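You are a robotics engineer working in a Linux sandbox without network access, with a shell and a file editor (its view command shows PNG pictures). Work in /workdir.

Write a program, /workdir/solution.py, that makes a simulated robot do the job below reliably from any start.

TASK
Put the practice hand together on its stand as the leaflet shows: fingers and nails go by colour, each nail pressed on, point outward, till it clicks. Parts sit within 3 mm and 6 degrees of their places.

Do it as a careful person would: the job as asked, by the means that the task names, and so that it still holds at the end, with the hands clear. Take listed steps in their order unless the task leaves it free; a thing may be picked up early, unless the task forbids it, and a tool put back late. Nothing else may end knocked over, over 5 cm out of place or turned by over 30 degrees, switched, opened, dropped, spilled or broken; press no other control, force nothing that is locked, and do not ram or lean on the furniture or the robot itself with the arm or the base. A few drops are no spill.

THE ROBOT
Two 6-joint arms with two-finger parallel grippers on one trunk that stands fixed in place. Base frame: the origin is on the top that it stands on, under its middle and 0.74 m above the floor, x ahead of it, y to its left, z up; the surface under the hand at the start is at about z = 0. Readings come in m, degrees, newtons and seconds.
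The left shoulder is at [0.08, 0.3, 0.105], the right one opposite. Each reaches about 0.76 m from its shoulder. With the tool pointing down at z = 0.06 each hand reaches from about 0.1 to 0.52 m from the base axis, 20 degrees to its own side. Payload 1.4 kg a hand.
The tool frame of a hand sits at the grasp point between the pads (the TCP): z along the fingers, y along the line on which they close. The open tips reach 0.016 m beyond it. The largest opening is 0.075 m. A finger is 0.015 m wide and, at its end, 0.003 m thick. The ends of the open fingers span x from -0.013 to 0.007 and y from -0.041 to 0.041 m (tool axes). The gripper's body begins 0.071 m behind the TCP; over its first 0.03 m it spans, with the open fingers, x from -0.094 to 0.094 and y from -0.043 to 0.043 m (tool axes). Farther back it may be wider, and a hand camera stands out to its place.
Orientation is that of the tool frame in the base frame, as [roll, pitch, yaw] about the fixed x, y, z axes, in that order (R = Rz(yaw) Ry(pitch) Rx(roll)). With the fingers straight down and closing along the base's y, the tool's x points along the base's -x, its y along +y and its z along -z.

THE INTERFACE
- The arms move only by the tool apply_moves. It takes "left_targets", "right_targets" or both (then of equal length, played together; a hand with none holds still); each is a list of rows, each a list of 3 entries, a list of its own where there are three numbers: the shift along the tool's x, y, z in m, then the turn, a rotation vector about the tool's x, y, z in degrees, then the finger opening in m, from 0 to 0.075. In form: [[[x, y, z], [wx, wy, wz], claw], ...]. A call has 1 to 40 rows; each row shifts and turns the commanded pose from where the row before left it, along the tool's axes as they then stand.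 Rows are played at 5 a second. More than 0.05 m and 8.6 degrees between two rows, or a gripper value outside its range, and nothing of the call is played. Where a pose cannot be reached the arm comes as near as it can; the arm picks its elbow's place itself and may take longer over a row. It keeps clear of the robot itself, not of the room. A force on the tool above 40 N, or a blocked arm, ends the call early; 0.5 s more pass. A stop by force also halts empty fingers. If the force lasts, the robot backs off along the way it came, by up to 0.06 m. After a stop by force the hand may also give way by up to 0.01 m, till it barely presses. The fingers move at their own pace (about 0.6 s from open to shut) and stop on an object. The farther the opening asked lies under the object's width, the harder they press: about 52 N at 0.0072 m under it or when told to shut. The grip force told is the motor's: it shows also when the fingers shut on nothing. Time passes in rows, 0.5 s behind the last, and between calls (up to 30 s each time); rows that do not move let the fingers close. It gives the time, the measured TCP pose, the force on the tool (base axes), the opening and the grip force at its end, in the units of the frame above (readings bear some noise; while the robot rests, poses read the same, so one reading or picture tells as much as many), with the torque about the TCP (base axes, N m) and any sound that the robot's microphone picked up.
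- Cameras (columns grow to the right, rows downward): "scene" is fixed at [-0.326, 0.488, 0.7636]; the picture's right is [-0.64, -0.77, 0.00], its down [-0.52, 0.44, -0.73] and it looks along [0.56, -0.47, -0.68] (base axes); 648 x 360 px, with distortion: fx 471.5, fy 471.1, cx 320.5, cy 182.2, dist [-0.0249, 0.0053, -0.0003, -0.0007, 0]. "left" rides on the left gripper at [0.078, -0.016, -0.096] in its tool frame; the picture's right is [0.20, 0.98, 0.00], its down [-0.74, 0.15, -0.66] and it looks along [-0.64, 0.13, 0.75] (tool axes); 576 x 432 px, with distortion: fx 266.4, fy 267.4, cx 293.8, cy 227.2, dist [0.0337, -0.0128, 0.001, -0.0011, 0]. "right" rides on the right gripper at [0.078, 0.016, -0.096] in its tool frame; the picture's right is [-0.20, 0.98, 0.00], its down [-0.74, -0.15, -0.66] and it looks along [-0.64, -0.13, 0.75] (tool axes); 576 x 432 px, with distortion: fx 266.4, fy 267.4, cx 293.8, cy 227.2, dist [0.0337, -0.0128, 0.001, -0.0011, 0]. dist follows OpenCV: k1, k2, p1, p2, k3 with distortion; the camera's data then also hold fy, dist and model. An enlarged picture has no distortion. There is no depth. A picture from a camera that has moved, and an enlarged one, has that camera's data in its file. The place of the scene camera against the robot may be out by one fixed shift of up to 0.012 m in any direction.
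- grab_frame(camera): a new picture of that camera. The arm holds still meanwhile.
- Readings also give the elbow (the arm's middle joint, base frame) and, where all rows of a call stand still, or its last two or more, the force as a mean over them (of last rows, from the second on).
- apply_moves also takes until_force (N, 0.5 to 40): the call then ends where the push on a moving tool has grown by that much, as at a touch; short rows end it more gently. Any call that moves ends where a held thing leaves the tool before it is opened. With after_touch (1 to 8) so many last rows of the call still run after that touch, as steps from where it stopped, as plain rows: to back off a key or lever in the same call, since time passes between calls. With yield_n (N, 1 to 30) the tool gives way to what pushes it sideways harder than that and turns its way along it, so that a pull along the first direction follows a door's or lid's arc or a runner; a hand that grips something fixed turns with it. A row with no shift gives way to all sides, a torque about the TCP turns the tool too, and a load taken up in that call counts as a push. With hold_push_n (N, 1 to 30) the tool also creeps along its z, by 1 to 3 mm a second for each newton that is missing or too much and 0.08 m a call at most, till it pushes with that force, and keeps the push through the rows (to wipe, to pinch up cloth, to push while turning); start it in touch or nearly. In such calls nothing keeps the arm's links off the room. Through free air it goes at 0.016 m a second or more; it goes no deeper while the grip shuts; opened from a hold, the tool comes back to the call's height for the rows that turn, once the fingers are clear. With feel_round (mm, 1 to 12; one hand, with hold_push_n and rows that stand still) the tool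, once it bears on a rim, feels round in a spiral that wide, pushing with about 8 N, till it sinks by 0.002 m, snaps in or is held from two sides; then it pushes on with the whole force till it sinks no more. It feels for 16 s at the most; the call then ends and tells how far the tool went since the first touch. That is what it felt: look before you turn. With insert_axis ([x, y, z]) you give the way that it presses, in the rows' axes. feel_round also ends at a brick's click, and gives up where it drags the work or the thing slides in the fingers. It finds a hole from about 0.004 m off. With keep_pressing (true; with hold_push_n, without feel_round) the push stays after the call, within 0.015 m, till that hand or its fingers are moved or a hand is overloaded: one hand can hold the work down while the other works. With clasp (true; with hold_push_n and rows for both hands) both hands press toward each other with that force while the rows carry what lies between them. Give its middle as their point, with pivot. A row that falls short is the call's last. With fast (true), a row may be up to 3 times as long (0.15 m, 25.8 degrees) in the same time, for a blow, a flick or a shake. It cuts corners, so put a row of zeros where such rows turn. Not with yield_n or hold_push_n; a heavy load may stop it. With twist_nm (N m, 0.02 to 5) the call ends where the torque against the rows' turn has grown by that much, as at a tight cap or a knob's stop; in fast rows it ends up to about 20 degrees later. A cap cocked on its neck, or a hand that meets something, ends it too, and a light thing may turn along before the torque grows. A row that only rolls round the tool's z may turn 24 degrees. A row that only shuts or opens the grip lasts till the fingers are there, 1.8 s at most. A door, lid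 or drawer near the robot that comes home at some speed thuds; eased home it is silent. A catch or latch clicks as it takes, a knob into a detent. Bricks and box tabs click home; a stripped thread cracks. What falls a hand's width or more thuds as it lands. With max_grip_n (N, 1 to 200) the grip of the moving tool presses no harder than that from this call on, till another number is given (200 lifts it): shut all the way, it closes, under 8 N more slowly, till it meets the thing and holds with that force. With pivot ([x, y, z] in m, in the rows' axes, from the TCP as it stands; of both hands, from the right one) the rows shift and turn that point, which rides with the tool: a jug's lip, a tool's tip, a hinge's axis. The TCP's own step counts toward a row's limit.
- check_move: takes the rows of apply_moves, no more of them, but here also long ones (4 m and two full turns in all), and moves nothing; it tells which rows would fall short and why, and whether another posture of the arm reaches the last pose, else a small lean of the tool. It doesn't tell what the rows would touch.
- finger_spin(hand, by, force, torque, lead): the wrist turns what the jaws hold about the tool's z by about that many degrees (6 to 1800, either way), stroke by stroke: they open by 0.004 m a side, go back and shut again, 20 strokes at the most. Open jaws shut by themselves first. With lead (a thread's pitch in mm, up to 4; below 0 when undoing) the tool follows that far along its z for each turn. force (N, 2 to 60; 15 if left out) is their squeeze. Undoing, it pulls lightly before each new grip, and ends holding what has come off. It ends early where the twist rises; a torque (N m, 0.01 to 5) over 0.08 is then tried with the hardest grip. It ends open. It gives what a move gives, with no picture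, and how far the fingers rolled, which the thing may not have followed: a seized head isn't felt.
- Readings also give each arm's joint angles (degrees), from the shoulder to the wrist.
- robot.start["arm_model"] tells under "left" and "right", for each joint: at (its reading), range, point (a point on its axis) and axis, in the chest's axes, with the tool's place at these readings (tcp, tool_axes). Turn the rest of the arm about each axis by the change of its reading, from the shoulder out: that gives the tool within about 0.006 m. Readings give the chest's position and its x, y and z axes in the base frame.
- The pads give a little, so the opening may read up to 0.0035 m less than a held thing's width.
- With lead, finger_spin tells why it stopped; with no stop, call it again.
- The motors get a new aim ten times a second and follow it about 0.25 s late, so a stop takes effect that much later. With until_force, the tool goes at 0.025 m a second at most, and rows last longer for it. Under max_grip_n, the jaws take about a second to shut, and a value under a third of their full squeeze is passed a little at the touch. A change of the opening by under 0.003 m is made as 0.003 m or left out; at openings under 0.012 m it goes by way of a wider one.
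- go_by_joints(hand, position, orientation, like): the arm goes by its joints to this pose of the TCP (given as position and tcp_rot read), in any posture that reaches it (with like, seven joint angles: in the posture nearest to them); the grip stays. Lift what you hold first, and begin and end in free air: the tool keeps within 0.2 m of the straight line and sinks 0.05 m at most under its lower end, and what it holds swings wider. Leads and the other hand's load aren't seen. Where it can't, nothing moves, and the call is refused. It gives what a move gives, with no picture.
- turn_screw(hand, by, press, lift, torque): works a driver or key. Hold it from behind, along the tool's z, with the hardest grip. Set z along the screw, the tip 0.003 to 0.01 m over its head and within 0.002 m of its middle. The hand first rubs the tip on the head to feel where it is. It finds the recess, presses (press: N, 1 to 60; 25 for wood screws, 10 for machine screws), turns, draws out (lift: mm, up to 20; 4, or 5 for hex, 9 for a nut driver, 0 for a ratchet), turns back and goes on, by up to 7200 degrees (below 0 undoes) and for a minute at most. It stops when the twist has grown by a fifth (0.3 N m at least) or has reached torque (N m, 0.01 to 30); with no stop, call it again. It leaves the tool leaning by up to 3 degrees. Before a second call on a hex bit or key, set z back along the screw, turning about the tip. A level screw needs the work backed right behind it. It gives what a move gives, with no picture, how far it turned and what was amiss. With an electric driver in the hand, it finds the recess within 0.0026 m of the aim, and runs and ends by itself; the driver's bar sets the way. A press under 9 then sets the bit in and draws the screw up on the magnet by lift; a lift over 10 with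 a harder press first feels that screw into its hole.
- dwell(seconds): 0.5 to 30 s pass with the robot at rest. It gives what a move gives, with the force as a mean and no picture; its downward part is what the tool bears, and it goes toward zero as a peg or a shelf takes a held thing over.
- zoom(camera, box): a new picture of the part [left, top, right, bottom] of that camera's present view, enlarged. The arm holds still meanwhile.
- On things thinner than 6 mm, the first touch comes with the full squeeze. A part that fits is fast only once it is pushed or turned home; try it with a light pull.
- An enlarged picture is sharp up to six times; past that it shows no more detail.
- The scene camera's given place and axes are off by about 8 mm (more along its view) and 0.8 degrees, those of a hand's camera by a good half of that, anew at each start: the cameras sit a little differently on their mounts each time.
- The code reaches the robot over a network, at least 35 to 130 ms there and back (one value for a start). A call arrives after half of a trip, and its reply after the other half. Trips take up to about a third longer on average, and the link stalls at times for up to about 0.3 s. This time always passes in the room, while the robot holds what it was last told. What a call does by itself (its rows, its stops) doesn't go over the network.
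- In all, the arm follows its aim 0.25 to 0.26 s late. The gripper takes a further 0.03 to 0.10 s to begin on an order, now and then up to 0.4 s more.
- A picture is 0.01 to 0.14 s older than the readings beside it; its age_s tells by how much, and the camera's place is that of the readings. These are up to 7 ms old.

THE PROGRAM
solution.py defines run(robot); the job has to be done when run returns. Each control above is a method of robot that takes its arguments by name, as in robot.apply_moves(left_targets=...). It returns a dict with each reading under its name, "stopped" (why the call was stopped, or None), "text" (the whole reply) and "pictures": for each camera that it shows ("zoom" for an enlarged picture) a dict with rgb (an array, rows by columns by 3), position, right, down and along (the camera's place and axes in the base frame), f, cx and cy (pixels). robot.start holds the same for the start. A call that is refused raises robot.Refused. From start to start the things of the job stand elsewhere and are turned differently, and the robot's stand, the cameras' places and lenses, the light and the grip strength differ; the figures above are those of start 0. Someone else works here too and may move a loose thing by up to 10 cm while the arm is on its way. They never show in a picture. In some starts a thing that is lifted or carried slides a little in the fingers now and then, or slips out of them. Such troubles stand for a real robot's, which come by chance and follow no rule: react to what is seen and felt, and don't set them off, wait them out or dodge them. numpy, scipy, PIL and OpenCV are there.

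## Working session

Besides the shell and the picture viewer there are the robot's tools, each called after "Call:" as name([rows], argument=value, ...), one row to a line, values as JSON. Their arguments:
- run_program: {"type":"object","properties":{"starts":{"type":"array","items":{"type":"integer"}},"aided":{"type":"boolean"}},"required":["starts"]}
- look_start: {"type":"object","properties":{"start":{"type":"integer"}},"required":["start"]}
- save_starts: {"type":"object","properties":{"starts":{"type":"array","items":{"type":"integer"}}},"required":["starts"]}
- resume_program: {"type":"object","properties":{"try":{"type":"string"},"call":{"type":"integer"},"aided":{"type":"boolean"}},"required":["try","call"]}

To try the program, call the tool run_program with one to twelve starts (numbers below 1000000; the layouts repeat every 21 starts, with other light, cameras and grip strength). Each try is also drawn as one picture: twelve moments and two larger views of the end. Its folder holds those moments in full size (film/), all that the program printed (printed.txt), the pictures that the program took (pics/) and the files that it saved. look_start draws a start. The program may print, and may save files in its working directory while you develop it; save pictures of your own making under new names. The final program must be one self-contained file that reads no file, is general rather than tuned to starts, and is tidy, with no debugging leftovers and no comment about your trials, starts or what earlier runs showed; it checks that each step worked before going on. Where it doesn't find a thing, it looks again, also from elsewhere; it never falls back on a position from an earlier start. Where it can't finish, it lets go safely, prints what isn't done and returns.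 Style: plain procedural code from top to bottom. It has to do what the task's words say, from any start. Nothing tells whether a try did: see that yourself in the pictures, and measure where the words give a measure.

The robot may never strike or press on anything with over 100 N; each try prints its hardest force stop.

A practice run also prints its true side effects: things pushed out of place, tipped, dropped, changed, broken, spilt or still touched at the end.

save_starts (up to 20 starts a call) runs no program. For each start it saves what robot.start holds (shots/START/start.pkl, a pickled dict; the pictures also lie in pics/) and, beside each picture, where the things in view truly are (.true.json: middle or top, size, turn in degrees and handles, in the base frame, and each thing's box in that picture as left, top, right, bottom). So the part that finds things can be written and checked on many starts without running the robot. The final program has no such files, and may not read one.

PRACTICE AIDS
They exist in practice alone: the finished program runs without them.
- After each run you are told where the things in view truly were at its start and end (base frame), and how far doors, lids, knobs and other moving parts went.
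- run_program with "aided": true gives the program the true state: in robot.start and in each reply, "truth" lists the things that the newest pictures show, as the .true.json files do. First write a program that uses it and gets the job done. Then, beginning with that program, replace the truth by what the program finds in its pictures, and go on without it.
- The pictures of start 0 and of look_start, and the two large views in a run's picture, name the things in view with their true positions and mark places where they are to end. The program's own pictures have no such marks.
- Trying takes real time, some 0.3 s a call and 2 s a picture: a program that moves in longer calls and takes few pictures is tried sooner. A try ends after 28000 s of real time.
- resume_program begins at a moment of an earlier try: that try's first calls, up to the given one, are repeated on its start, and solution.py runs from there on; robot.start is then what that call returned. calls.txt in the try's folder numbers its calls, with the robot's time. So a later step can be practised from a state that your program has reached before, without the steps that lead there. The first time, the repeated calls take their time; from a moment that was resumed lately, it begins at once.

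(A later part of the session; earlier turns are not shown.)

```bash
cd /workdir && cat src/60_moving.py src/70_room.py
```

```text
# ---------------------------------------------------------------- moving
# The joints are springs with dry friction: each comes to rest a little short of its aim. How much
# is learnt as the arm moves, and a push is made by leading the aims farther beyond the joints.

def read_pose(reply, side):
    turn = Rotation.from_euler("xyz", reply[side + "_tcp_rot"], degrees=True)
    return frame(turn.as_matrix(), reply[side + "_position"])


def read_joints(arm, tool):
    """Joint angles from a read tool pose. The angles that are told settle what the pose leaves vague."""
    q, (swing, lean, _, elbow, wrist, neck, roll) = joints_for(arm.base, tool), arm.angles
    mirror = -np.sign(arm.foot[Y])
    told = np.array([mirror * swing, lean, elbow, wrist, mirror * (neck - 90), mirror * roll]) * DEG
    slopes = step_between(tool, links(arm.base, q + 1e-6 * np.eye(6))[-1]) / 1e-6 * DEG / spread(1, 1, 1, 0.4, 0.4, 0.4)
    return q + np.linalg.solve(slopes @ slopes.T + np.eye(6), told - q)


def note_reading(job, arm, reply, on_the_way=()):
    arm.angles, arm.opening = reply[arm.side + "_joint angles"], max(reply[arm.side + "_opening"], 0.0)
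    reached = read_joints(arm, read_pose(reply, arm.side))
    note_joints(job, arm, np.array([q for q in on_the_way if abs(q[0] - reached[0]) > DEG] + [reached]))


def rows_for(arm, aims):
    """Rows that lead from the present aim through joint aims, split where they would be too long."""
    corners = np.vstack([arm.aim, aims])
    tools = links(arm.base, corners)[-1]
    steps = step_between(tools[:-1], tools[1:])
    counts = np.maximum(length(steps[:, :3]) / 0.042, length(steps[:, 3:]) / (7.5 * DEG)).astype(int) + 1
    between = [np.linspace(start, end, count + 1)[1:] for start, end, count in zip(corners, aims, counts)]
    tools = links(arm.base, np.vstack([arm.aim] + between))[-1]
    steps = step_between(np.eye(4), inverse(tools[:-1]) @ tools[1:])
    return [[step[:3].tolist(), (step[3:] / DEG).tolist(), float(arm.grip)] for step in steps]


def listen(job, reply):
    """Note the time of a reply, and whether the part at hand was heard to click."""
    job.time = reply.get("t", job.time)
    job.part.clicked |= any(sound in str(reply.get("heard", "")) for sound in ("snap", "click"))
    return reply


def renew_aim(job, arm):
    """Rows are steps from the robot's aim, so give it an aim that is known, right where the arm is."""
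    aim, arm.adrift = arm.q + USUAL_LEAD, False
    tool = links(arm.base, aim)[-1]
    try:
        reply = job.robot.go_by_joints(
            hand=arm.side, position=tool[:3, 3].tolist(), like=list(arm.angles),
            orientation=Rotation.from_matrix(tool[:3, :3]).as_euler("xyz", degrees=True).tolist())
    except job.robot.Refused as refusal:
        say('REFUSED', refusal)
        return
    arm.aim, arm.lead = aim, USUAL_LEAD
    note_reading(job, arm, reply)
    say('renewed', arm.side, ((arm.aim - arm.q) / DEG).round(2).tolist())


def send(job, arm, aims, **options):
    """Play joint aims in one call, and see that it ran to its end with the load still in the jaws."""
    reply = listen(job, job.robot.apply_moves(**{arm.side + "_targets": rows_for(arm, aims)}, **options))
    stopped, fell_short = reply["stopped"], "out of reach" in reply["text"]
    note_reading(job, arm, reply, [] if stopped or fell_short else aims[:-1])
    arm.aim = arm.q if stopped else aims[-1]
    for each in job.arms:
        each.adrift |= bool(stopped)
    if fell_short and not stopped:
        renew_aim(job, arm)
    if arm.load is not None and ("left the tool" in str(stopped) or arm.opening < arm.width / 2 - 2 * MM):
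        body = arm.load
        detach(job, arm, np.zeros(6))
        raise Setback(f"the {body.name} slipped out of the jaws")
    if stopped or fell_short:
        raise Setback(f"the {arm.side} arm stopped short")


def band_of(arm, q):
    """How far friction holds each joint from its aim. The shoulder's grows as the arm stretches out."""
    reach = length((links(arm.base, q)[2][..., :3, 3] - arm.foot)[..., :2])
    return arm.band * np.maximum(reach[..., None] / 0.32, 0.5) ** np.array([0, 1, 0, 0, 0, 0])


def lead_of(arm, q):
    """How far the aims have to lead the joints, with the weight of the load."""
    if arm.load is None:
        return arm.lead
    return arm.lead + HANDLING[arm.load.kind].weight * point_slopes(arm, arm.load.pose[:3, 3], q)[Z] / STIFFNESS


def learn_friction(arm, turned, ways):
    """Fit the band in which friction holds each joint to where the joint has come to rest."""
    ways = np.where(ways != 0, ways, np.sign(turned) * (np.abs(turned) > 0.1 * DEG))
    lag, band = arm.aim - arm.q - lead_of(arm, arm.q), band_of(arm, arm.q)
    beyond = lag - np.where(ways != 0, ways * band, np.clip(lag, -band, band))
    gain = 0.6 if np.abs(turned).max() < 10 * DEG else 0.3
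    arm.lead = np.clip(arm.lead + np.where(ways != 0, gain, 1) * np.clip(beyond, -0.6 * DEG, 0.6 * DEG), -2 * DEG, 2 * DEG)
    arm.band = np.clip(arm.band + 0.15 * ways * beyond * (gain > 0.5), 0.7 * FRICTION_BAND, 1.5 * FRICTION_BAND)


def follow(job, arm, path, free=True):
    """Move through read joint angles, a row for each."""
    aims, ways, before, start = [], np.zeros(6), arm.q, arm.q
    for q in path:
        moving = np.abs(q - before) > 0.02 * DEG
        ways, before = np.where(moving, np.sign(q - before), ways), np.where(moving, q, before)
        aims.append(q + lead_of(arm, q) + ways * band_of(arm, q))
    for first in range(0, len(aims), 30):
        send(job, arm, aims[first:first + 30])
    if free:
        miss = step_between(*links(arm.base, np.array([path[-1], arm.q]))[-1])
        H.misses.append(np.r_[np.abs(arm.q - start).max(), miss, arm.lead, arm.band, start, path[-1], arm.aim, arm.q, H.t])
        if length(miss[:3]) > 0.02 or length(miss[3:]) > 4 * DEG:
            say('DESYNC', arm.side, mmdeg(miss), 'at', arm.q / DEG)
            renew_aim(job, arm)
            raise Setback(f"the {arm.side} arm was held up")
        learn_friction(arm, arm.q - start, ways)


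def line_between(start, end, pace):
    """Poses along a straight line from after its start to its end, at most pace metres apart."""
    step = step_between(start, end)
    count = int(max(1, np.ceil(length(step[:3]) / pace), np.ceil(length(step[3:]) / (5 * DEG))))
    return nudged(start, np.linspace(0, 1, count + 1)[1:, None] * step)


def path_through(arm, tools):
    path = readings_for(arm, np.array(tools))
    if joint_room(path).min() < -JOINT_RESERVE:
        raise Setback(f"the {arm.side} arm cannot reach")
    return path


def glide(job, arm, tool, pace=0.015, free=True):
    """Move the tool along a straight line."""
    follow(job, arm, path_through(arm, line_between(tool_pose(arm), tool, pace)), free)


def sweep(arm, start, end):
    """Joint angles on the way from start to end, eased at both ends and close enough together to be rows."""
    tools = links(arm.base, np.linspace(start, end, 21))[-1]
    steps = step_between(tools[:-1], tools[1:])
    count = int(20 * max(length(steps[:, :3]).max() / 0.03, length(steps[:, 3:]).max() / (6 * DEG))) + 1
    shares = np.r_[0.4, np.arange(1, count), count - 0.4, count] / count
    return start + shares[:, None] * (end - start)


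def point_slopes(arm, spot, q=None):
    """How a spot of the tool moves with each joint (3 x 6), where the arm is or at joint angles q."""
    q = arm.q if q is None else q
    places = carry(links(arm.base, q + np.vstack([np.zeros(6), 1e-6 * np.eye(6)]))[-1], [spot])[:, 0]
    return (places[1:] - places[0]).T / 1e-6


def spot_at(arm, spot):
    return carry(tool_pose(arm), [spot])[0]


def home_in(job, arm, spot, target, tolerance, drop=0.0):
    """Bring a spot of the tool to where the shoulder alone would lower it by drop onto a target.

    The wrist and the shoulder are moved first, since they take the finest steps.
    """
    lead = arm.lead
    for attempt in range(8):
        slopes = point_slopes(arm, spot)
        miss = target - spot_at(arm, spot) + drop * slopes[:, 1] / slopes[Z, 1]
        if attempt > 2 and length(miss) > 5 * MM:
            arm.lead = lead
            raise Setback(f"something is in the way of the {arm.side} hand")
        shares = (slopes * (0.005, 0.3, 0.005, 1, 1, 0)).T
        turns = shares @ np.linalg.solve(slopes @ shares, miss)
        shifts = np.abs(turns) * length(slopes.T) / tolerance / (1, 6 if drop else 1, 1, 1, 1, 1)
        if shifts.max() < 1:
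            return
        follow(job, arm, [arm.q + np.clip(turns, -2 * DEG, 2 * DEG) * (shifts > 0.7)])


def sink(job, arm, depth):
    """Lower the tool by the shoulder alone, which leaves the wrist as it was set. What it meets stops it gently."""
    level, downward = spot_at(arm, TIP)[Z] - depth, -np.eye(6)[1] / point_slopes(arm, TIP)[Z, 1]
    follow(job, arm, np.linspace(arm.q, arm.q + depth * downward, 5)[1:], free=False)
    for _ in range(2):
        short = spot_at(arm, TIP)[Z] - level
        if short > 0.7 * MM:
            send(job, arm, [arm.aim + min(short, 4 * MM) * downward] * 2)


def push(job, arm, tools, spot, force):
    """Lead the tool through poses while a spot of it pushes with a force in N, given in the base's axes."""
    send(job, arm, path_through(arm, tools) + arm.lead + force @ point_slopes(arm, spot) / STIFFNESS)


def press(job, arm, spot, forces):
    """Push straight down with growing forces until the part clicks, then ease off.

    It also ends where the spot skids aside by more than the wrist's give makes it seem to.
    """
    start = tool_pose(arm)

    def bear(force):
        push(job, arm, [raised(start, spot_at(arm, spot)[Z] - carry(start, [spot])[0, Z])] * 2, spot, -force * UP)
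        return spot_at(arm, spot) - carry(start, [spot])[0]

    for force in forces:
        moved = bear(force)
        say(' force', force, moved * 1000)
        if moved[Z] < -0.02 or length(moved[:2]) > (3.5 + 0.3 * force) * MM or job.part.clicked:
            break
    bear(0.4 * force)
    bear(0)


def set_opening(job, arm, opening, force=200):
    """Open or shut the jaws where they are, and wait for them."""
    arm.grip = opening
    send(job, arm, np.tile(arm.q + arm.lead, (2 if force > 60 else 7, 1)), max_grip_n=force)


# ---------------------------------------------------------------- room to move

MAP_CORNER = np.array([-0.3, -0.9])
MAP_SIZE = np.array([1.3, 1.7])
FINE, COARSE = 2 * MM, 10 * MM
TRAVEL_GAP = 0.018
UNKNOWN_HEIGHT = 0.27


def cells_of(points, cell):
    """The map cells under points, as a pair of index arrays."""
    index = ((points[..., :2] - MAP_CORNER) / cell).astype(np.int32)
    return tuple(np.clip(index[..., axis], 0, round(MAP_SIZE[axis] / cell) - 1) for axis in (X, Y))


def map_points(cell):
    """The middles of all map cells, on the table."""
    xs, ys = (MAP_CORNER[axis] + (np.arange(round(MAP_SIZE[axis] / cell)) + 0.5) * cell for axis in (X, Y))
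    return np.stack(np.broadcast_arrays(xs[:, None], ys, 0.0), -1)


def disc(radius):
    """Squared distances from the middle, in cells, and which of them lie within a radius."""
    steps = np.arange(-int(radius), int(radius) + 1)
    squares = steps[:, None] ** 2 + steps ** 2
    return squares, (squares <= radius ** 2).astype(np.uint8)


def height_map(job, ignored):
    """How high the known things stand over each fine cell."""
    points = map_points(FINE)
    heights = np.zeros(points.shape[:2], np.float32)
    for body in job.bodies:
        if body.shape is None or body.pose is None or body.hand or any(body is other for other in ignored):
            continue
        for faces, corners in zip(body.shape.solids, body.shape.parts):
            rows, columns = cells_of(carry(body.pose, corners), FINE)
            patch = np.s_[rows.min():rows.max() + 1, columns.min():columns.max() + 1]
            planes = faces @ inverse(body.pose)
            levels = -(points[patch] @ planes[:, :3].T + planes[:, 3]) / (planes[:, Z] + 1e-9)
            top, bottom = levels[..., planes[:, Z] > -1e-9].min(-1), levels[..., planes[:, Z] <= -1e-9].max(-1)
            heights[patch] = np.maximum(heights[patch], np.where(top >= bottom, top, 0))
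    return heights


def survey_room(job, ignored=()):
    """Height maps that the jaws, the gripper's body and the middles of the links have to stay above.

    The wary ones keep more distance from tall things.
    """
    heights = np.maximum(height_map(job, ignored), np.where(job.known, 0, UNKNOWN_HEIGHT).astype(np.float32))
    step = round(COARSE / FINE)
    squares, reach = disc(LINK_RADIUS / COARSE)
    bulge = np.sqrt(np.maximum(LINK_RADIUS ** 2 - squares * COARSE ** 2, 0))
    jaws = cv2.dilate(heights, disc(1)[1])
    room = Record(heights=heights, jaws=np.where(jaws > 0, jaws, -3 * MM), body=[], links=[])
    for level in (heights, np.maximum(heights, cv2.dilate(heights * (heights > 0.04), disc(0.02 / FINE)[1]))):
        room.body.append(cv2.dilate(level, disc(4)[1]) + 3 * MM)
        coarse = level.reshape(len(level) // step, step, -1, step).max((1, 3))
        room.links.append(grey_dilation(coarse, footprint=reach, structure=bulge))
    return room


def arm_balls(arm, q):
    """Middles of balls that cover an arm at read joint angles, and its tool's pose.

    Of the balls, the first three lie next to the shoulder and the last three cover the gripper.
    """
    shoulder, elbow, _, neck, tool = true_links(arm, q)
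    balls = [carry(shoulder, [(0, 0, z) for z in np.linspace(0, UPPER_ARM, 7)]),
             carry(elbow, [(x, 0, FOREARM[1]) for x in np.linspace(0.03, FOREARM[0], 5)]),
             carry(neck, [(-0.03, 0, 0.03), (0, 0, 0.045), (0, 0, 0), (0.04, 0, 0)]),
             carry(tool, [(-0.06, 0, -0.08), (0.07, 0, -0.095), (-0.02, 0, -0.045)])]
    return np.concatenate(balls, -2), tool


def clearance(room, arm, q, opening, cargo=None, wide=False):
    """How far an arm at read joint angles (n x 6) stays from things and itself: plainly, and warily (2 x n).

    Cargo is points in the tool frame. With wide, the jaws keep as far away as the gripper's body.
    """
    balls, tool = arm_balls(arm, q)
    jaws = jaw_points(opening) if cargo is None else np.vstack([jaw_points(opening), cargo])
    tests = [(balls[:, 3:-3], room.links, COARSE), (carry(tool, GRIPPER_POINTS), room.body, FINE),
             (carry(tool, jaws), room.body if wide else [room.jaws] * 2, FINE)]
    tests = [(points[..., Z], maps, cells_of(points, cell)) for points, maps, cell in tests]
    gaps = np.min([[(levels - heights[cells]).min(-1) for heights in maps] for levels, maps, cells in tests], 0)
    from_upper_arm = length(balls[:, -3:, None] - balls[:, None, :5]).min((1, 2)) - 1.8 * LINK_RADIUS
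    from_other_shoulder = length((balls - arm.foot * (1, -1, 1))[..., :2]).min(-1) - 2.7 * LINK_RADIUS
    return np.minimum(gaps, np.minimum(from_upper_arm, from_other_shoulder))


def other_arm(job, arm):
    return next(each for each in job.arms if each is not arm)


def travel_gaps(job, room, arm, q):
    """How far an arm at read joint angles (n x 6) stays from things and from the other arm (2 x n)."""
    other = other_arm(job, arm)
    apart = length(arm_balls(arm, q)[0][:, :, None] - arm_balls(other, other.q)[0]).min((1, 2)) - 2.6 * LINK_RADIUS
    cargo = None if arm.load is None else carry(arm.load.pose, arm.load.shape.points)
    return np.minimum(apart, clearance(room, arm, q, max(arm.opening, arm.grip), cargo, True))


def plan_travel(job, arm, goal):
    """Read joint angles to sweep through, so as to reach a goal without touching anything; or None."""
    room, ends = survey_room(job), np.array([arm.q, goal])
    end_tips, end_gaps = links(arm.base, ends)[-1][:, :3, 3], travel_gaps(job, room, arm, ends)

    def open_way(start, end):
        """The gap may shrink toward the two ends of the whole way, as far as it is small there."""
        q = np.linspace(start, end, int(np.abs(end - start).max() / (1.5 * DEG)) + 3)
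        away = length(links(arm.base, q)[-1][:, None, :3, 3] - end_tips)
        gaps = np.array([np.where(away < 0.08, end_gaps[0], np.maximum(end_gaps[0], 0)),
                         np.where((away < 0.08) & (end_gaps[1] < end_gaps[0]), -1, end_gaps[1])])
        needed = np.minimum((gaps + 0.15 * away).min(-1) - 2 * MM, TRAVEL_GAP)
        return bool((travel_gaps(job, room, arm, q) > needed).all())

    say('END GAP', arm.side, end_gaps[0] * 1000) if end_gaps[0].min() < -0.004 else None
    if open_way(*ends):
        return [goal]
    count = 2000
    swings, postures = job.random.choice([0, 0, 0.25, 0.5, 0.75, 1, 1], (2, count, 1))
    stops = arm.q + np.hstack([swings] + 5 * [postures]) * (goal - arm.q)
    stops += job.random.uniform(0, 1, (count, 1)) ** 3 * (0, 1, 1, 1, 0, 0) * (PERCH - stops)
    stops += job.random.normal(0, 12 * DEG, (count, 6)) * job.random.uniform(0, 1.5, (count, 1))
    stops = stops[(joint_room(stops) > 0) & (travel_gaps(job, room, arm, stops)[0] > TRAVEL_GAP)]
    trees = [[[end]] for end in ends]
    for stop in stops[np.argsort(effort(stops - arm.q) + effort(stops - goal))[:700]]:
        joins = []
        for tree in trees:
            nearest = sorted(tree[1:], key=lambda way: effort(way[-1] - stop))[:2]
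            joins.append(next((way for way in tree[:1] + nearest if open_way(way[-1], stop)), None))
            tree += [joins[-1] + [stop]] if joins[-1] else []
        if all(joins):
            return joins[0][1:] + [stop] + joins[1][::-1]
    return None


def effort(turns):
    return length(turns * (1, 1.5, 1, 0.6, 0.5, 0.3))


def pass_through(job, arm, stops):
    if arm.adrift:
        renew_aim(job, arm)
    follow(job, arm, np.vstack([sweep(arm, start, end) for start, end in zip([arm.q] + stops, stops)]))


def travel(job, arm, goal):
    """Go to read joint angles through free air."""
    stops = plan_travel(job, arm, goal)
    if stops is None:
        raise Setback(f"the {arm.side} arm finds no free way")
    pass_through(job, arm, stops)


def parking(arm):
    """Drawn up and turned a little outward, away from the other arm's work."""
    return PERCH + (np.sign(arm.foot[Y]) * 25 * DEG, 0, 0, 0, 0, 0)


def park(job, arm):
    if arm.load is None and np.abs(arm.q - parking(arm)).max() > 3 * DEG:
        travel(job, arm, parking(arm))


def take_vantage(job, arm, points, distance, used=(), steepness=50 * DEG):
    """Go to where an arm's camera sees points from about a distance and from none of the used directions."""
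    count, middle, room = 5000, points.mean(0), survey_room(job)
    turns, tilts, leans, across, up, away = job.random.uniform(
        (-np.pi, -1.2, -1.1, -0.4, -0.6, 0.8), (np.pi, 0.6, 1.1, 0.4, -0.25, 1.6), (count, 6)).T
    axes = spin(Z, turns) @ DOWN @ spin(Y, tilts) @ spin(X, leans)
    sights = unit(np.c_[across, up, np.ones(count)]) * (away * distance)[:, None]
    tools = shift(*(middle - carry(axes @ arm.camera.pose, sights[:, None])[:, 0]).T) @ axes
    q = readings_for(arm, tools)
    usable = joint_room(q) > 0
    usable[usable] = travel_gaps(job, room, arm, q[usable])[1] > 0.03
    q, away, eyes = q[usable], away[usable], (tools[usable] @ arm.camera.pose)[:, :3, 3]
    directions = unit(eyes - middle)
    costs = 0.3 * effort(q - arm.q) + 2 * np.abs(away - 1) + 2 * np.abs(np.arcsin(directions[:, Z]) - steepness)
    costs += sum(3 * np.exp(-(length(directions - direction) / 0.6) ** 2) for direction in used)
    for k in np.argsort(costs)[:30]:
        stops = in_sight(job, eyes[k], middle + [(0, 0, 0.03)], [arm.jaws]).all() and plan_travel(job, arm, q[k])
        if stops:
            pass_through(job, arm, stops)
            return directions[k]
    return None
```

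```bash
cd /workdir && cat src/74_spotting.py src/75_finding.py
```

```text
# ---------------------------------------------------------------- spotting things by their colours

# By sort of surface: its hue, how far that may be off, and its least and most saturation.
HUES = {"red": (358, 13, 0.5, 1), "yellow": (46, 11, 0.48, 1), "green": (143, 25, 0.38, 1), "blue": (219, 18, 0.45, 1),
        "purple": (277, 22, 0.35, 1), "skin": (21, 12, 0.17, 0.68), "table": (112, 50, 0.07, 0.33)}
TABLE_TINT = np.array([-0.14, 0, -0.16])


def rays_of(view, pixels):
    """The directions, in the base's axes, in which pixels look."""
    flat = (pixels - view.centre) / view.focal
    return unit(np.concatenate([flat, np.ones(flat.shape[:-1] + (1,))], -1)) @ view.pose[:3, :3].T


def on_level(eye, rays, heights):
    """Where rays from an eye come down to heights."""
    return eye + rays * ((heights - eye[Z]) / np.minimum(rays[..., Z], -0.02))[..., None]


def hidden_by_arms(job, view, step=8):
    """Which pixels of a view look at an arm or at what it holds."""
    columns, rows = (np.arange(step / 2, size, step) for size in view.size)
    eye, rays = view.pose[:3, 3], rays_of(view, np.stack(combinations(rows, columns)[::-1], -1))
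    hidden = ~in_sight(job, eye, on_level(eye, rays, 0), [body for body in job.bodies if not body.hand], 3 * MM)
    for arm in job.arms:
        balls = arm_balls(arm, arm.q)[0][:-7 if arm is view.camera.hand else None] - eye
        hidden |= (rays @ balls.T > np.sqrt(np.maximum(length(balls) ** 2 - LINK_RADIUS ** 2, 0))).any(-1)
    return cv2.resize(hidden.reshape(len(rows), -1).astype(np.uint8), view.size.tolist(), interpolation=cv2.INTER_NEAREST) > 0


def balance_camera(view, pixels):
    """Take a camera's colour cast and brightness from those of some pixels that show the green table."""
    tints = np.log((pixels + 1e-3) / (pixels[:, 1:2] + 1e-3))
    table = (tints.sum(1) < -0.17) & (tints[:, 0] < 0.03) & (tints > -0.5).all(1) & (pixels[:, 1] > 0.22) & (pixels[:, 1] < 0.93)
    if table.mean() > 0.15:
        view.camera.gains = np.exp(TABLE_TINT - np.median(tints[table], 0)).astype(np.float32)
        view.camera.brightness = np.median(pixels[table, 1])


def signs_in(job, view):
    """For each sort of surface a picture that is 1 where it shows, -1 where it does not, and 0 where that is open."""
    shows = ~hidden_by_arms(job, view)
    balance_camera(view, view.image[::5, ::5][shows[::5, ::5]])
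    hue, saturation, value = cv2.split(cv2.cvtColor(view.image * view.camera.gains, cv2.COLOR_RGB2HSV))
    value /= view.camera.brightness
    sorts = {sort: (np.abs((hue - middle + 180) % 360 - 180) < off) & (saturation > least) & (saturation <= most) & (value > 0.25)
             for sort, (middle, off, least, most) in HUES.items()}
    sorts["dark"] = (value < 0.4) | (value < 0.68) & ~sorts["table"] & (saturation < 0.35)
    sorts["bright"] = (value > 0.8) & (saturation < 0.2) & ~sorts["table"]
    signs = {sort: cv2.GaussianBlur((2 * mask.astype(np.float32) - 1) * shows, (0, 0), 1) for sort, mask in sorts.items()}
    for sign in signs.values():
        sign[[0, -1]] = sign[:, [0, -1]] = 0
    return signs


def rub_out(view, signs, body, pose):
    """Take the leaflet, or a part's coloured marks, out of the signs, so that nothing else is taken for them."""
    patches = [(part.corners, [part.sort]) for part in body.shape.marks if part.sort in COLOURS]
    for corners, sorts in [(body.shape.corners, signs)] if body.kind == "leaflet" else patches:
        seen = carry(inverse(view.pose) @ pose, corners)
        if seen[:, Z].min() > 0.02:
            hull = cv2.convexHull(project(view, seen).astype(np.int32))
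            for sort in sorts:
                cv2.fillConvexPoly(signs[sort], hull, 0)
                cv2.polylines(signs[sort], [hull], True, 0, int(6 * MM * view.focal / seen[:, Z].mean()) + 1)


def likeness(view, signs, probes, poses):
    """How well a view bears out some groups of probes at each of many poses, from -1 to 1."""
    before_camera = (inverse(view.pose) @ poses).astype(np.float32)
    groups = [group.sign * sample(signs[group.sort], project(view, carry(before_camera, group.points))) for group in probes]
    scores = [group.mean(-1) / np.maximum((group != 0).mean(-1), 0.7) for group in groups]
    return 0.7 * np.mean(scores, 0) + 0.3 * np.min(scores, 0)


def spot(job, view, signs, body, tilt=0.0):
    """The pose of a body that a view bears out best, and how well. It may be tilted by some degrees."""
    probes, size = body.shape.probes, radius_of(body)
    _, blobs, stats, _ = cv2.connectedComponentsWithStats((signs[probes[0].sort] > 0.5).astype(np.uint8))
    if not blobs.any():
        return None, 0.0
    count, chances = int(4e5 * size), np.maximum(stats[blobs[blobs > 0], cv2.CC_STAT_AREA], 100) ** -0.8
    pixels = job.random.choice(np.argwhere(blobs)[:, ::-1], count, p=chances / chances.sum())
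    poses = spin(Z, job.random.uniform(-np.pi, np.pi, count)) @ rests_of(body)[0]
    points = carry(poses, job.random.choice(probes[0].points, (count, 1)))[:, 0]
    poses[:, :3, 3] += on_level(view.pose[:3, 3], rays_of(view, pixels), points[:, Z]) - points
    poses = poses[job.table[cells_of(poses[:, :3, 3], FINE)]]
    if not len(poses):
        return None, 0.0
    for share in np.geomspace(1, 0.15, 7):
        scores = likeness(view, signs, probes[:2] if share > 0.6 else probes, poses)
        kept = poses[np.argsort(-scores)[:int(40 * share)]]
        steps = job.random.normal(0, share, (30 * len(kept), 6)) * (size / 8, size / 8, 0, tilt * DEG, tilt * DEG, 0.15)
        poses = np.vstack([kept, nudged(np.repeat(kept, 30, 0), steps)])
    scores = likeness(view, signs, probes, poses)
    return poses[scores.argmax()], scores.max()


def hull_map(points, margin):
    """Which fine cells lie within a margin of the convex hull of points."""
    inside = np.zeros(map_points(FINE).shape[:2], np.uint8)
    cv2.fillConvexPoly(inside, cv2.convexHull(np.stack(cells_of(points, FINE)[::-1], -1)), 1)
    return cv2.distanceTransform(1 - inside, cv2.DIST_L2, 5) * FINE <= margin


def map_table(job, view, signs):
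    """Widen the table, as far as it is known, by the green that a view shows from not too flat an angle."""
    points = map_points(FINE)
    green = (sample(signs["table"], pixels_of(view, points)) > 0.9) & (unit(view.pose[:3, 3] - points)[..., Z] > 0.4)
    green &= np.min([length(points - arm.foot) for arm in job.arms], 0) < 0.9
    green = cv2.morphologyEx(green.astype(np.uint8), cv2.MORPH_OPEN, disc(8)[1], borderValue=0) > 0
    job.table = hull_map(points[green | job.table], 0)
    job.table[[0, -1]] = job.table[:, [0, -1]] = False


def map_free_space(job, found=None):
    """Once the leaflet is found, nothing else that is tall is taken to stand among the parts or close round them."""
    if found is not None and found is not job.leaflet:
        job.ground.append(corners_of(found))
    feet = np.array([arm.foot for arm in job.arms])
    job.known = hull_map(feet, 0.12)
    if job.ground and job.leaflet.pose is not None:
        job.known = hull_map(np.vstack(job.ground), 0.2) | hull_map(np.vstack(job.ground + [feet]), 0.12)


# ---------------------------------------------------------------- finding things

NAIL_AT_REST = shift(z=5.9 * MM) @ spin(X, -24 * DEG)
NAIL_AREA = 350 * MM ** 2
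VIEW_NOISE = np.diag(spread(0.7, 0.7, 0.7, 0.4, 0.4, 0.4) ** 2)


def rests_of(body):
    """The ways in which a thing can lie on a level top, the usual one first."""
    rolls = {"nail": ((42, 5), (170, 6.2)), "finger": ((85, 8.6), (145, 14.5))}.get(body.kind, ())
    rolled = [shift(z=height * MM) @ spin(Y, side * roll * DEG) for roll, height in rolls for side in (-1, 1)]
    return [NAIL_AT_REST, shift(z=TAB_DEPTH * MM)] + rolled if body.kind == "nail" else [np.eye(4)] + rolled


def floors_under(job, point):
    """The heights of the level tops that a part round a point may lie on."""
    floors = [0.0]
    for body, height in ((job.stand, PLATE_TOP), (job.holder, HOLDER_TOP)):
        if body.pose is not None:
            outside = (np.abs(carry(inverse(body.pose), [point])[0]) - body.shape.corners.max(0))[:2].max()
            floors = floors * bool(outside > -0.015) + [height * MM] * bool(outside < 0.015)
    return floors


def resting_poses(job, body, point, turn):
    """The poses in which a thing can lie over a point with its y axis turned by an angle."""
    floors = floors_under(job, point) if body.parent else [0.0]
    rests = [raised(rest, floor) for floor in floors for rest in rests_of(body)]
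    if body.kind == "nail" and HOLDER_TOP * MM in floors:
        rests.append(shift(z=POST_TOP * MM))
    return shift(*point[:2]) @ spin(Z, turn) @ np.array(rests)


def settle(job, body):
    """Take in that a thing which was seen in its seat, or lying as usual on a top, is borne by it."""
    if body.seated:
        learn(job, body.parent, body, body.seat, HANDLING[body.kind].fit)
        return
    rests = resting_poses(job, body, body.pose[:3, 3], heading(body.pose))
    misses = length((step_between(body.pose, rests) / spread(1, 1, 4, *[13 if body.kind == "nail" else 4] * 2, 1))[:, 2:5])
    rest = rests[misses.argmin()]
    if misses.min() < 1:
        tilt = 5 if body.kind == "nail" or rest[Z, Z] < 0.9 else 0.2
        learn(job, job.trunk, body, rest, certainty(np.inf, np.inf, 0.2 + tilt / 10, tilt, tilt, np.inf))


def guesses_at(job, view, body, pose):
    """The ways in which a thing can lie so as to show where it was spotted."""
    turns = heading(pose) + np.pi * np.arange(2 if body.kind in ("stand", "holder", "nail") else 1)
    if body is job.stand and job.palm.seated:
        turns = turns[np.cos(turns - heading(body.pose)) > 0]
    poses = np.vstack([resting_poses(job, body, pose[:3, 3], turn) for turn in turns])
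    middle, *others = carry(np.vstack([[pose], poses]), body.shape.probes[0].points).mean(1)
    sight = middle - view.pose[:3, 3]
    poses[:, :3, 3] += middle - others + np.outer((others - middle)[:, Z] / min(sight[Z], -0.03), sight)
    return list(poses)


def fit_views(job, views, body, pose, spreads):
    """Fit a guess at a body's pose to one view after another. Its score is the mean quality of the fits."""
    covariance, score, fit = np.diag(spreads ** 2), 0.0, None
    for view in views:
        axes = block_diag(*[view.pose[:3, :3]] * 2)
        fit = fit_outline(job, view, body, inverse(view.pose) @ pose, axes.T @ covariance @ axes + VIEW_NOISE)
        if fit:
            information = tempered(fit)
            information = axes @ np.linalg.solve(np.eye(6) + information @ VIEW_NOISE, information) @ axes.T
            gain = covariance @ np.linalg.solve(np.eye(6) + information @ covariance, information)
            pose = nudged(pose, gain @ step_between(pose, view.pose @ fit.seen))
            covariance = covariance - gain @ covariance
            score += (fit.quality - 0.005 * fit.surprise ** 2) / len(views)
    sound = bool(fit) and fit.match > 0.55 and fit.count > 0.2 * sum(part.count for part in body.shape.marks)
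    return Record(pose=pose, score=score, fit=fit, sound=sound)


def best_of(guesses):
    """The best guess, with its lead over those that are turned much otherwise."""
    best = max(guesses, key=lambda guess: guess.score)
    rivals = [guess.score for guess in guesses if length(step_between(best.pose, guess.pose)[3:]) > 25 * DEG]
    best.lead = best.score - max(rivals, default=0)
    return best


def evidence_in(job, view, body, middle):
    """A smaller copy of a view that tells for each pixel what it counts for a nail's shell, or its tab, to lie there."""
    small = Record(pose=view.pose, focal=view.focal / 3, centre=(view.centre - 1) / 3, size=view.size // 3)
    colour, table = (cv2.resize(view.signs[sort], small.size.tolist(), interpolation=cv2.INTER_AREA)
                     for sort in (body.colour, "table"))
    eye, rays = view.pose[:3, 3], rays_of(small, np.moveaxis(np.indices(small.size), 0, -1).swapaxes(0, 1))
    shows = in_sight(job, eye, eye + length(middle - eye) * rays.reshape(-1, 3), [body] + [arm.jaws for arm in job.arms])
    share = (shows.reshape(colour.shape) | (colour > 0)) * (length(middle - eye) / small.focal) ** 2 / NAIL_AREA
    small.worths = np.array([np.maximum(colour, 0.5 * colour), -0.7 * (colour + np.maximum(table, 0))]) * share
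    return small


def coverage(evidence, body, poses):
    """How well a nail's shell and tab, drawn at each of some poses, cover what the views show of them."""
    scores = np.zeros(len(poses))
    for small in evidence:
        before_camera = inverse(small.pose) @ poses
        outlines = [(16 * project(small, carry(before_camera, part))).astype(np.int32) for part in body.shape.parts]
        for k, pose in enumerate(before_camera):
            canvas = np.full(small.worths.shape[1:], 2, np.uint8)
            for part in (0, 1) if pose[:3, Z] @ pose[:3, 3] > 0 else (1, 0):
                cv2.fillConvexPoly(canvas, cv2.convexHull(outlines[part][k]), part, cv2.LINE_8, 4)
            scores[k] += small.worths[0][canvas == 0].sum() + small.worths[1][canvas == 1].sum()
    return scores / len(evidence)


def ray_to_nail(view, body):
    """The direction in which a view shows the middle of a nail's patch of colour."""
    pixels = np.argwhere(view.signs[body.colour] > 0.5)[:, ::-1]
    sight = view.spotted[:3, 3] - view.pose[:3, 3]
    pixels = pixels[length(np.cross(rays_of(view, pixels), sight)) < 0.022]
    return rays_of(view, np.array(cv2.minAreaRect(pixels.astype(np.float32))[0]))


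def fit_nail(job, views, body):
    """A nail may lie anyhow, so try it in all attitudes where the views' lines of sight to it cross."""
    across = np.array([np.eye(3) - np.outer(ray, ray) for ray in (ray_to_nail(view, body) for view in views)])
    middle = np.linalg.lstsq(np.vstack(across), np.hstack([each @ view.pose[:3, 3] for each, view in zip(across, views)]), None)[0]
    evidence = [evidence_in(job, view, body, middle) for view in views]
    turns, pitches, rolls = combinations(np.arange(0, 360, 30), (-24, 0, 24), np.arange(0, 360, 45))
    poses = shift(*middle) @ spin(Z, turns * DEG) @ spin(X, pitches * DEG) @ spin(Y, rolls * DEG) @ shift(z=-3 * MM)
    poses = poses[np.argsort(-coverage(evidence, body, poses))[:24]]
    for share in np.geomspace(1, 0.3, 6):
        steps = job.random.normal(0, share, (len(poses), 8, 6)) * spread(1.5, 1.5, 1.5, 8, 8, 6) * (np.arange(8) > 0)[:, None]
        trials = nudged(poses[:, None], steps)
        scores = coverage(evidence, body, trials.reshape(-1, 4, 4)).reshape(len(poses), -1)
        poses = trials[np.arange(len(poses)), scores.argmax(1)]
    guesses, spreads = [], spread(2, 2, 2, 9, 9, 8)
    for pose in poses[np.argsort(-scores.max(1))[:8]]:
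        guess = fit_views(job, views, body, fit_views(job, views, body, pose, spreads).pose, spreads)
        guess.score += 2 * coverage(evidence, body, guess.pose[None])[0]
        guesses.append(guess)
    return best_of(guesses)


def adopt(job, view, body, guess, spreads):
    """Take a fitted guess for a thing's pose. What sits on the thing is taken to have gone along with it."""
    assume(job, body, guess.pose, spreads)
    if body.parent is None:
        body.pose = resting_poses(job, body, guess.pose[:3, 3], heading(guess.pose))[0]
    learn(job, view.camera, body, guess.fit.seen, tempered(guess.fit))
    view.pose = place_of(view.camera)
    for part in family_of(job, body)[1:]:
        if length(offset_of(part)[:3]) > 4 * MM:
            rebase(job, part, lambda changes: place_of(part.parent, changes) @ part.seat, spread(1, 1, 0.3, 1, 1, 3))
            part.seen = False


def glimpse(job, view, signs, body):
    """Look all over a wide view for a thing, and note where it lies if it shows better than it did before."""
    pose, score = spot(job, view, signs, body)
    if score > max(0.7 if body.kind == "nail" else 0.3, body.likeness - 0.1):
        spreads = spread(3, 3, 0.5, 1, 1, 4) * (1 + 5 * radius_of(body))
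        guess = best_of([fit_views(job, [view], body, start, spreads) for start in guesses_at(job, view, body, pose) if start[Z, Z] > 0.9])
        say('glimpse', body.name, '%.2f' % score, guess.sound, guess.fit and '%.2f %d' % (guess.fit.match, guess.fit.count), euler(guess.pose))
        if guess.sound or guess.fit and (body.kind == "nail" or body.parent and score > 0.6):
            adopt(job, view, body, guess, spread(50, 50, 3, 3, 3, 10) if body.parent else spread(50, 50, 0.3, 0.3, 0.3, 10))
            body.likeness = score
            if guess.sound and body.kind != "nail":
                map_free_space(job, body)
    if score > 0.4 and body.parent:
        rub_out(view, signs, body, pose)


def survey(job, view):
    """Learn from the things that a wide view shows where they were expected, and look all over it for the others."""
    signs = signs_in(job, view)
    map_table(job, view, signs)
    for body in job.things:
        if body.hand:
            continue
        sure = body.seen or body.likeness and body.kind != "nail"
        if not (sure and observe(job, view, body)):
            if body.pose is not None and likeness(view, signs, body.shape.probes[:1], body.pose) < -0.5:
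                body.seen, body.likeness = False, 0.0
            if not body.seen and (not body.seated or body is job.palm):
                glimpse(job, view, signs, body)
        if body.pose is not None:
            rub_out(view, signs, body, body.pose)


def go_to_look(job, points, distance, used, steepness):
    """Bring the better placed hand's camera to look at points from a new side. A hand with a load is preferred."""
    def cost(arm):
        away = length(points.mean(0) - arm.foot)
        return abs(away - 0.35) + 0.2 * tool_pose(arm)[Z, 3] - (arm.load is not None)

    for farther in (1, 1.8):
        for arm in sorted(job.arms, key=cost):
            park(job, other_arm(job, arm))
            direction = take_vantage(job, arm, points, farther * distance, used, steepness)
            if direction is not None:
                used.append(direction)
                return arm.camera
    raise Setback("neither hand can look there")


def sight_of(job, camera, body, pose, margin):
    """An enlarged view of where a thing is thought to be, with its signs and with where the thing was spotted in it."""
    view = view_of(job, camera, carry(pose, body.shape.corners), margin)
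    view.signs = signs_in(job, view)
    for other in job.things:
        if other is not body and other.pose is not None:
            rub_out(view, view.signs, other, place_of(other))
    view.spotted, score = spot(job, view, view.signs, body, 6 * (body.kind == "palm"))
    view.shows = score > 0.4
    return view


def pins_show(view, pose):
    """Whether the heads of both pins show where a pose of the stand has them. Only they tell which way it faces."""
    rings = np.array([[ring(PIN_MIDDLE[X], PIN_MIDDLE[Y] + at, PIN_TOP, radius) for at in HOLES] for radius in (1.5, 9)])
    pixels = pixels_of(view, carry(pose, rings * MM))
    heads, around = np.median(sample(view.image, pixels).mean(-1), -1)
    return within(view, pixels).all() and (heads > 1.15 * around).all()


def credible(job, view, body, pose):
    """Whether more than its outline speaks for a pose: a stand's pins have to show, and a finger in its socket is upright."""
    if body is job.stand:
        return job.palm.seated or pins_show(view, pose)
    if body.kind == "finger" and job.palm.pose is not None and pose[Z, Z] < 0.8:
        return length((carry(pose, [(0, 0, 8 * MM)])[0] - seat_of(body)[:3, 3])[:2]) > 0.015
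    return True


def examine(job, body):
    """Go near where a thing is thought to be, and look at it from new sides until it is clear how it lies."""
    is_nail, pose, used, views, poses = body.kind == "nail", body.pose, [], [], [body.pose]
    if body.parent and body.parent.pose is not None and length(offset_of(body)[:3]) < 0.03:
        poses.append(seat_of(body))
    for left in (3, 2, 1, 0):
        camera = go_to_look(job, carry(pose, body.shape.corners), 0.17 + radius_of(body), used, (45 if is_nail else 55) * DEG)
        doubt = 0 if views else doubt_of(job, camera, body)
        view = sight_of(job, camera, body, pose, 0.02 + 2 * doubt)
        if view.shows and doubt > radius_of(body) / 3:
            view = sight_of(job, camera, body, view.spotted, 0.02)
        if not view.shows and (is_nail or not body.seated):
            if left < 3 and not views:
                return False
            continue
        views.append(view)
        if is_nail and len(views) == 1:
            pose = view.spotted
            continue
        if is_nail:
            guess = fit_nail(job, views, body)
            clear = guess.sound and guess.score > 1.1 and guess.lead > 0.06 * left
        else:
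            poses += guesses_at(job, view, body, view.spotted) + [view.spotted] if view.shows else []
            spreads = spread(2, 2, 2, 7, 7, 6) if body.parent else spread(2, 2, 0.2, 0.5, 0.5, 3)
            guesses = [fit_views(job, views[-2:], body, start, spreads) for start in poses[:2] + poses[:1:-1][:12]]
            for each in guesses:
                each.score -= 0.1 * (each.pose[Z, Z] < 0.8)
            told = [each for each in guesses if credible(job, view, body, each.pose)]
            guess = best_of(told or guesses)
            clear = guess.sound and (len(views) > 1 or guess.fit.match > 0.75) and (bool(told) or left == 0)
        say('examine', body.name, clear, '%.2f lead %.2f' % (guess.score, guess.lead), euler(guess.pose), tr(body))
        show(job, view, body, guess)
        pose = guess.pose
        if clear:
            adopt(job, view, body, guess, spread(4, 4, 3, 3, 3, 4) if body.parent else spread(10, 10, 0.3, 0.3, 0.3, 5))
            body.seen, body.likeness, body.seated = True, 1.0, in_seat(body)
            look_round(job, camera, body)
            settle(job, body)
            map_free_space(job, body)
            return True
    return False


def look_round(job, camera, body):
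    """Look also at the things that lie close enough to a loose part to be in the jaws' way."""
    for other in job.things if body.parent and not body.seated else ():
        if other is not body and other.pose is not None and not other.hand:
            if gap_to_solids(other.shape.solids, carry(inverse(other.pose), corners_of(body))).min() < 0.02:
                look_at(job, camera, other)


def search(job, last_place):
    """Survey one wide view after another: round the last known place, from the scene camera, and from all over."""
    places, used = map_points(0.05).reshape(-1, 3), []
    reach = np.min([length(places - arm.foot) for arm in job.arms], 0)
    places = places[(reach < 0.65) & (reach > 0.12) & (places[:, X] > 0.05)]
    promise = np.exp(-length(places - (places.mean(0) if last_place is None else last_place)) / 0.25)
    for turn in range(10):
        if turn % 5 == (last_place is not None):
            for arm in job.arms:
                park(job, arm)
            survey(job, wide_view(job, job.scene, 3))
        else:
            target = places[(promise * (job.table[cells_of(places, FINE)] + 0.1)).argmax()]
            promise *= 1 - 0.9 * np.exp(-(length(places - target) / 0.2) ** 2)
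            try:
                camera = go_to_look(job, target[None], 0.33 if job.known[cells_of(target, FINE)] else 0.5, used, 65 * DEG)
            except Setback:
                continue
            survey(job, wide_view(job, camera, 2))
        yield


def find(job, body):
    """See a thing from near, searching for it if it is not where it was. It may have been moved with what it sat on."""
    seated = body.seated
    if body.likeness and examine(job, body) and body.seated >= seated:
        return
    if seated:
        body.seated, body.parent.seen = True, False
        find(job, body.parent)
        if examine(job, body):
            return
    body.likeness, body.seated = 0.0, False
    for _ in search(job, None if body.pose is None else body.pose[:3, 3]):
        if body.likeness and examine(job, body):
            return
        body.likeness = 0.0
    raise Setback(f"the {body.name} is nowhere to be seen")
```

```bash
cd /workdir && cat pre.sh st.sh; ./pre.sh 052 490 100 420 200 | head -120
```

```text
#!/bin/bash
# pre.sh run start from to [width]
grep -av "guessed\|renewed\|glimpse\|survey\| force \|stops so\|CHECK\|peek${6:+\|$6}" runs/$1_start$2/log.txt | awk -F'[][]' -v a=$3 -v b=$4 '$2>=a && $2<=b' | sed 's/seated False clicked False//; s/advance \([a-z ]*\) \[.*\] *T/adv T/; s/  */ /g; s/\[ /[/g; s/ \]/]/g; s/\(\.[0-9][0-9]\)[0-9]*/\1/g; s/\(fit [0-9]*\) [a-z]* \([a-z ]* m[^ ]* n[^ ]* s[^ ]*\).*/\1 \2/; s/; the commanded.*//; s/STOPPED stopped in//' | cut -c1-${5:-120} | uniq
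#!/bin/bash
# st.sh run : setbacks and outcome per start
for d in runs/$1_start*; do echo "== ${d##*start} $(grep -a 'END calls' $d/log.txt | cut -c1-30)"; grep -a "SETBACK\|FAILED\|EXC" $d/log.txt | sed 's/^\[[0-9]*\] //; s/ TRUE.*//; s/SETBACK //; s/the //g' | cut -c1-60 | sort | uniq -c | sort -rn | awk '{$1=$1; printf "%s; ", $0}'; echo; grep -a "review.*nail" $d/log.txt | grep -a TRUE | awk '{c=$3; t[c]=$NF} END{for(k in t)printf "%s t%s ",k,t[k]; print ""}'; done
[103] fit 19 yellow finger m0.98 n96 s2.0
[110] fit 21 blue finger m0.97 n98 s2.6
[122] fit 23 red finger m1.00 n20 s1.9
[129] fit 25 yellow finger m0.87 n90 s3.5
[135] fit 27 purple finger m0.92 n89 s3.8
[146] fit 29 red finger m0.90 n75 s1.8
[155] fit 31 yellow finger m0.92 n87 s2.4
[162] examine stand False 0.73 lead 0.15 [479.4 -54. -0.6 -0.4 0.3 0.4] T [480. -54. 15.] yaw -1 tilt 0
[166] examine stand True 0.40 lead 0.40 [491.4 -53.6 -0.2 -1.1 -0. -0.5] T [480. -54. 15.] yaw -1 tilt 0
[172] examine palm True 0.69 lead 0.69 [727. -38.6 1.3 -163.1 -0.2 0.5] T [720. -30. 11.] yaw -162 tilt 0
[172] adv T [720. -30. 11.] yaw -162 tilt 0
[172] pinch right merit 0.1 opening 11 [46.3 51.7 21.7 65.4 24.3 -145.4] [[41. 47.2 15.2]]
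[172] drag right [-67.6 145. 0.] [11.4 -17.9 32. -107. -47.2 139.9] T [720. -30. 11.] yaw -162 tilt 0
[180] fit 35 palm m0.86 n49 s2.1
[181] fit 36 palm m0.79 n89 s3.5
[188] pressed T [719. -30. 11.] yaw -162 tilt 0 [711.2 -14.2 11.1]
[193] SETBACK the right arm stopped short
[200] examine stand True 0.61 lead 0.61 [478. -56. -0. -0.3 -0. -0.2] T [480. -54. 15.] yaw -1 tilt 0
[204] examine palm True 0.73 lead 0.73 [716.4 -34.2 -0.9 -162.6 -0. -0.3] T [717. -28. 11.] yaw -162 tilt 0
[204] adv T [717. -28. 11.] yaw -162 tilt 0
[204] pinch right merit 0.1 opening 11 [46.1 51.7 22.3 65.4 21.9 -146.4] [[41. 47.2 15.6]]
[204] drag right [-67.6 145. 0.] [10.3 22.9 32.4 122.8 46.4 147.] T [717. -28. 11.] yaw -162 tilt 0
[217] fit 39 palm m0.92 n103 s4.6
[218] fit 40 palm m0.88 n98 s1.5
[228] pressed T [717. -28. 11.] yaw -162 tilt 0 [723.6 -54. 12.1]
[235] dragged T [675. 48. 11.] yaw -163 tilt 0 [674.1 34.4 12.9]
[236] pulled 4 T [673. 55. 11.] yaw -164 tilt 0 [674.6 42.7 12.9]
[237] pulled 5 T [670. 62. 11.] yaw -163 tilt 0 [671.3 49.5 12.5]
[238] pulled 6 T [667. 71. 11.] yaw -164 tilt 0 [667.7 58.5 12.7]
[239] pulled 7 T [664. 82. 11.] yaw -164 tilt 0 [663.4 69.1 12.]
[240] pulled 8 T [656. 93. 11.] yaw -164 tilt 0 [656.7 80.4 12.2]
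[249] examine stand True 0.74 lead 0.74 [476.3 -54.5 -0. -0.5 -0.1 -0.] T [480. -54. 15.] yaw -1 tilt 0
[262] examine palm True 0.54 lead 0.54 [649.3 92.1 -0.2 -163.7 0.1 0.7] T [655. 95. 11.] yaw -164 tilt 0
[262] adv T [655. 95. 11.] yaw -164 tilt 0
[262] pinch left merit 2.0 opening 56 [0.1 -76.2 19.7 -90.5 -1. -139.9] [[-0. -69.2 13.2]]
[280] fit 43 palm m0.91 n58 s0.8
[281] fit 44 palm m0.93 n64 s1.4
[290] down [1. 0.1 1.3 -0.3 0. -0.3] T [655. 95. 11.] yaw -164 tilt 0
[292] shut 41.09 T [656. 94. 11.] yaw -165 tilt 0
[293] fit 45 palm m0.53 n17 s0.8
[293] lifted T [650. 94. 27.] yaw -165 tilt 2 41.09
[293] deliver [4. -76.9 19.1 -87.7 -2.5 -138.9] seat inf rest 3.3 [453. 253. 0. 0.]
[293] END GAP left [-101.5 44.3]
[306]  row 13 (left hand): the held thing left the tool
[306] SETBACK the palm slipped out of the jaws
[306] END GAP left [-24.5 66.8]
[309] examine palm True 0.46 lead 0.53 [553.4 170.4 -0.1 28.9 0.5 -0.] T [552. 162. 11.] yaw 29 tilt 0
[309] adv T [552. 162. 11.] yaw 29 tilt 0
[309] pick left [-0. -40.3 19.2 -90. 0. 144.] cost 2.2
[312] fit 47 palm m0.95 n20 s1.3
[314] fit 48 palm m0.92 n48 s1.0
[319] shut 44.6 T [551. 162. 11.] yaw 28 tilt 0
[321] fit 49 palm m0.82 n78 s1.7
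[321] deliver [1.9 -41.5 18.6 -89.2 -0.1 143.7] seat inf rest 2.7 [217. -159. 0. 0.]
[328] fit 50 palm m0.78 n74 s0.2
[338] fit 51 palm m0.79 n34 s1.6
[338] review palm [-268.5 -66.1 -13.5 -1.1 -0.4 85.5] TRUE off [-272.9 -67.2 -12. 86.] tilt 0
[338] adv T [216. -164. 11.] yaw 85 tilt 0
[338] pick right [0. -46.1 18. -90. 0. 180.] cost 0.2
[353] fit 52 palm m0.90 n43 s1.6
[354] fit 53 palm m0.83 n44 s0.6
[359] shut 43.8 T [216. -165. 11.] yaw 85 tilt 0
[361] fit 54 palm m0.85 n47 s2.0
[361] deliver [1.8 -47. 18.5 -89.8 -0.7 178.] seat 0.1 rest 1.4 [221. -169. 0. 0.]
[365] fit 55 stand m1.00 n46 s2.0
[368] fit 56 palm m0.94 n50 s1.8
[368] fit 57 stand m0.92 n12 s1.5
[377] fit 58 stand m1.00 n18 s0.7
[391] set in 0 0 [0.5 -0.2 -0.7 -0. -0.7 -0.3] TRUE off [-0.5 -0.1 0. 0.] tilt 0
[394] fit 59 palm m0.94 n50 s1.3
[394] review palm [-0.4 -0.8 -0.7 0.1 1.7 -0.7] TRUE off [-0.5 -0.1 0. 0.] tilt 0
[394] advance palm [0. -0.3 0. 0. 0. -0.4] seated True clicked False T [480. -97. 23.] yaw -1 tilt 0
[394] DONE palm TRUE off [-0.5 -0.1 0. 0.] tilt 0
[403] examine red finger True 0.67 lead 0.29 [65.6 81.2 1.5 94.6 0.5 -0.6] T [40. 78. 8.] yaw 95 tilt 0
[403] adv T [40. 78. 8.] yaw 95 tilt 0
[403] pick right [2.2 27.2 19. -90. -8. 180.] cost 2.0
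[403] END GAP right [33.2 -19.8]
[409] fit 61 red finger m0.97 n87 s2.6
[410] fit 62 red finger m0.97 n92 s0.8
[414] shut 17.9 T [40. 78. 8.] yaw 95 tilt 0
[416] fit 63 red finger m0.97 n75 s0.5
[416] deliver [1.4 27.9 18.7 -90.5 -7.1 -179.2] seat 0.6 rest 1.7 [145. 117. 0. 0.]
```

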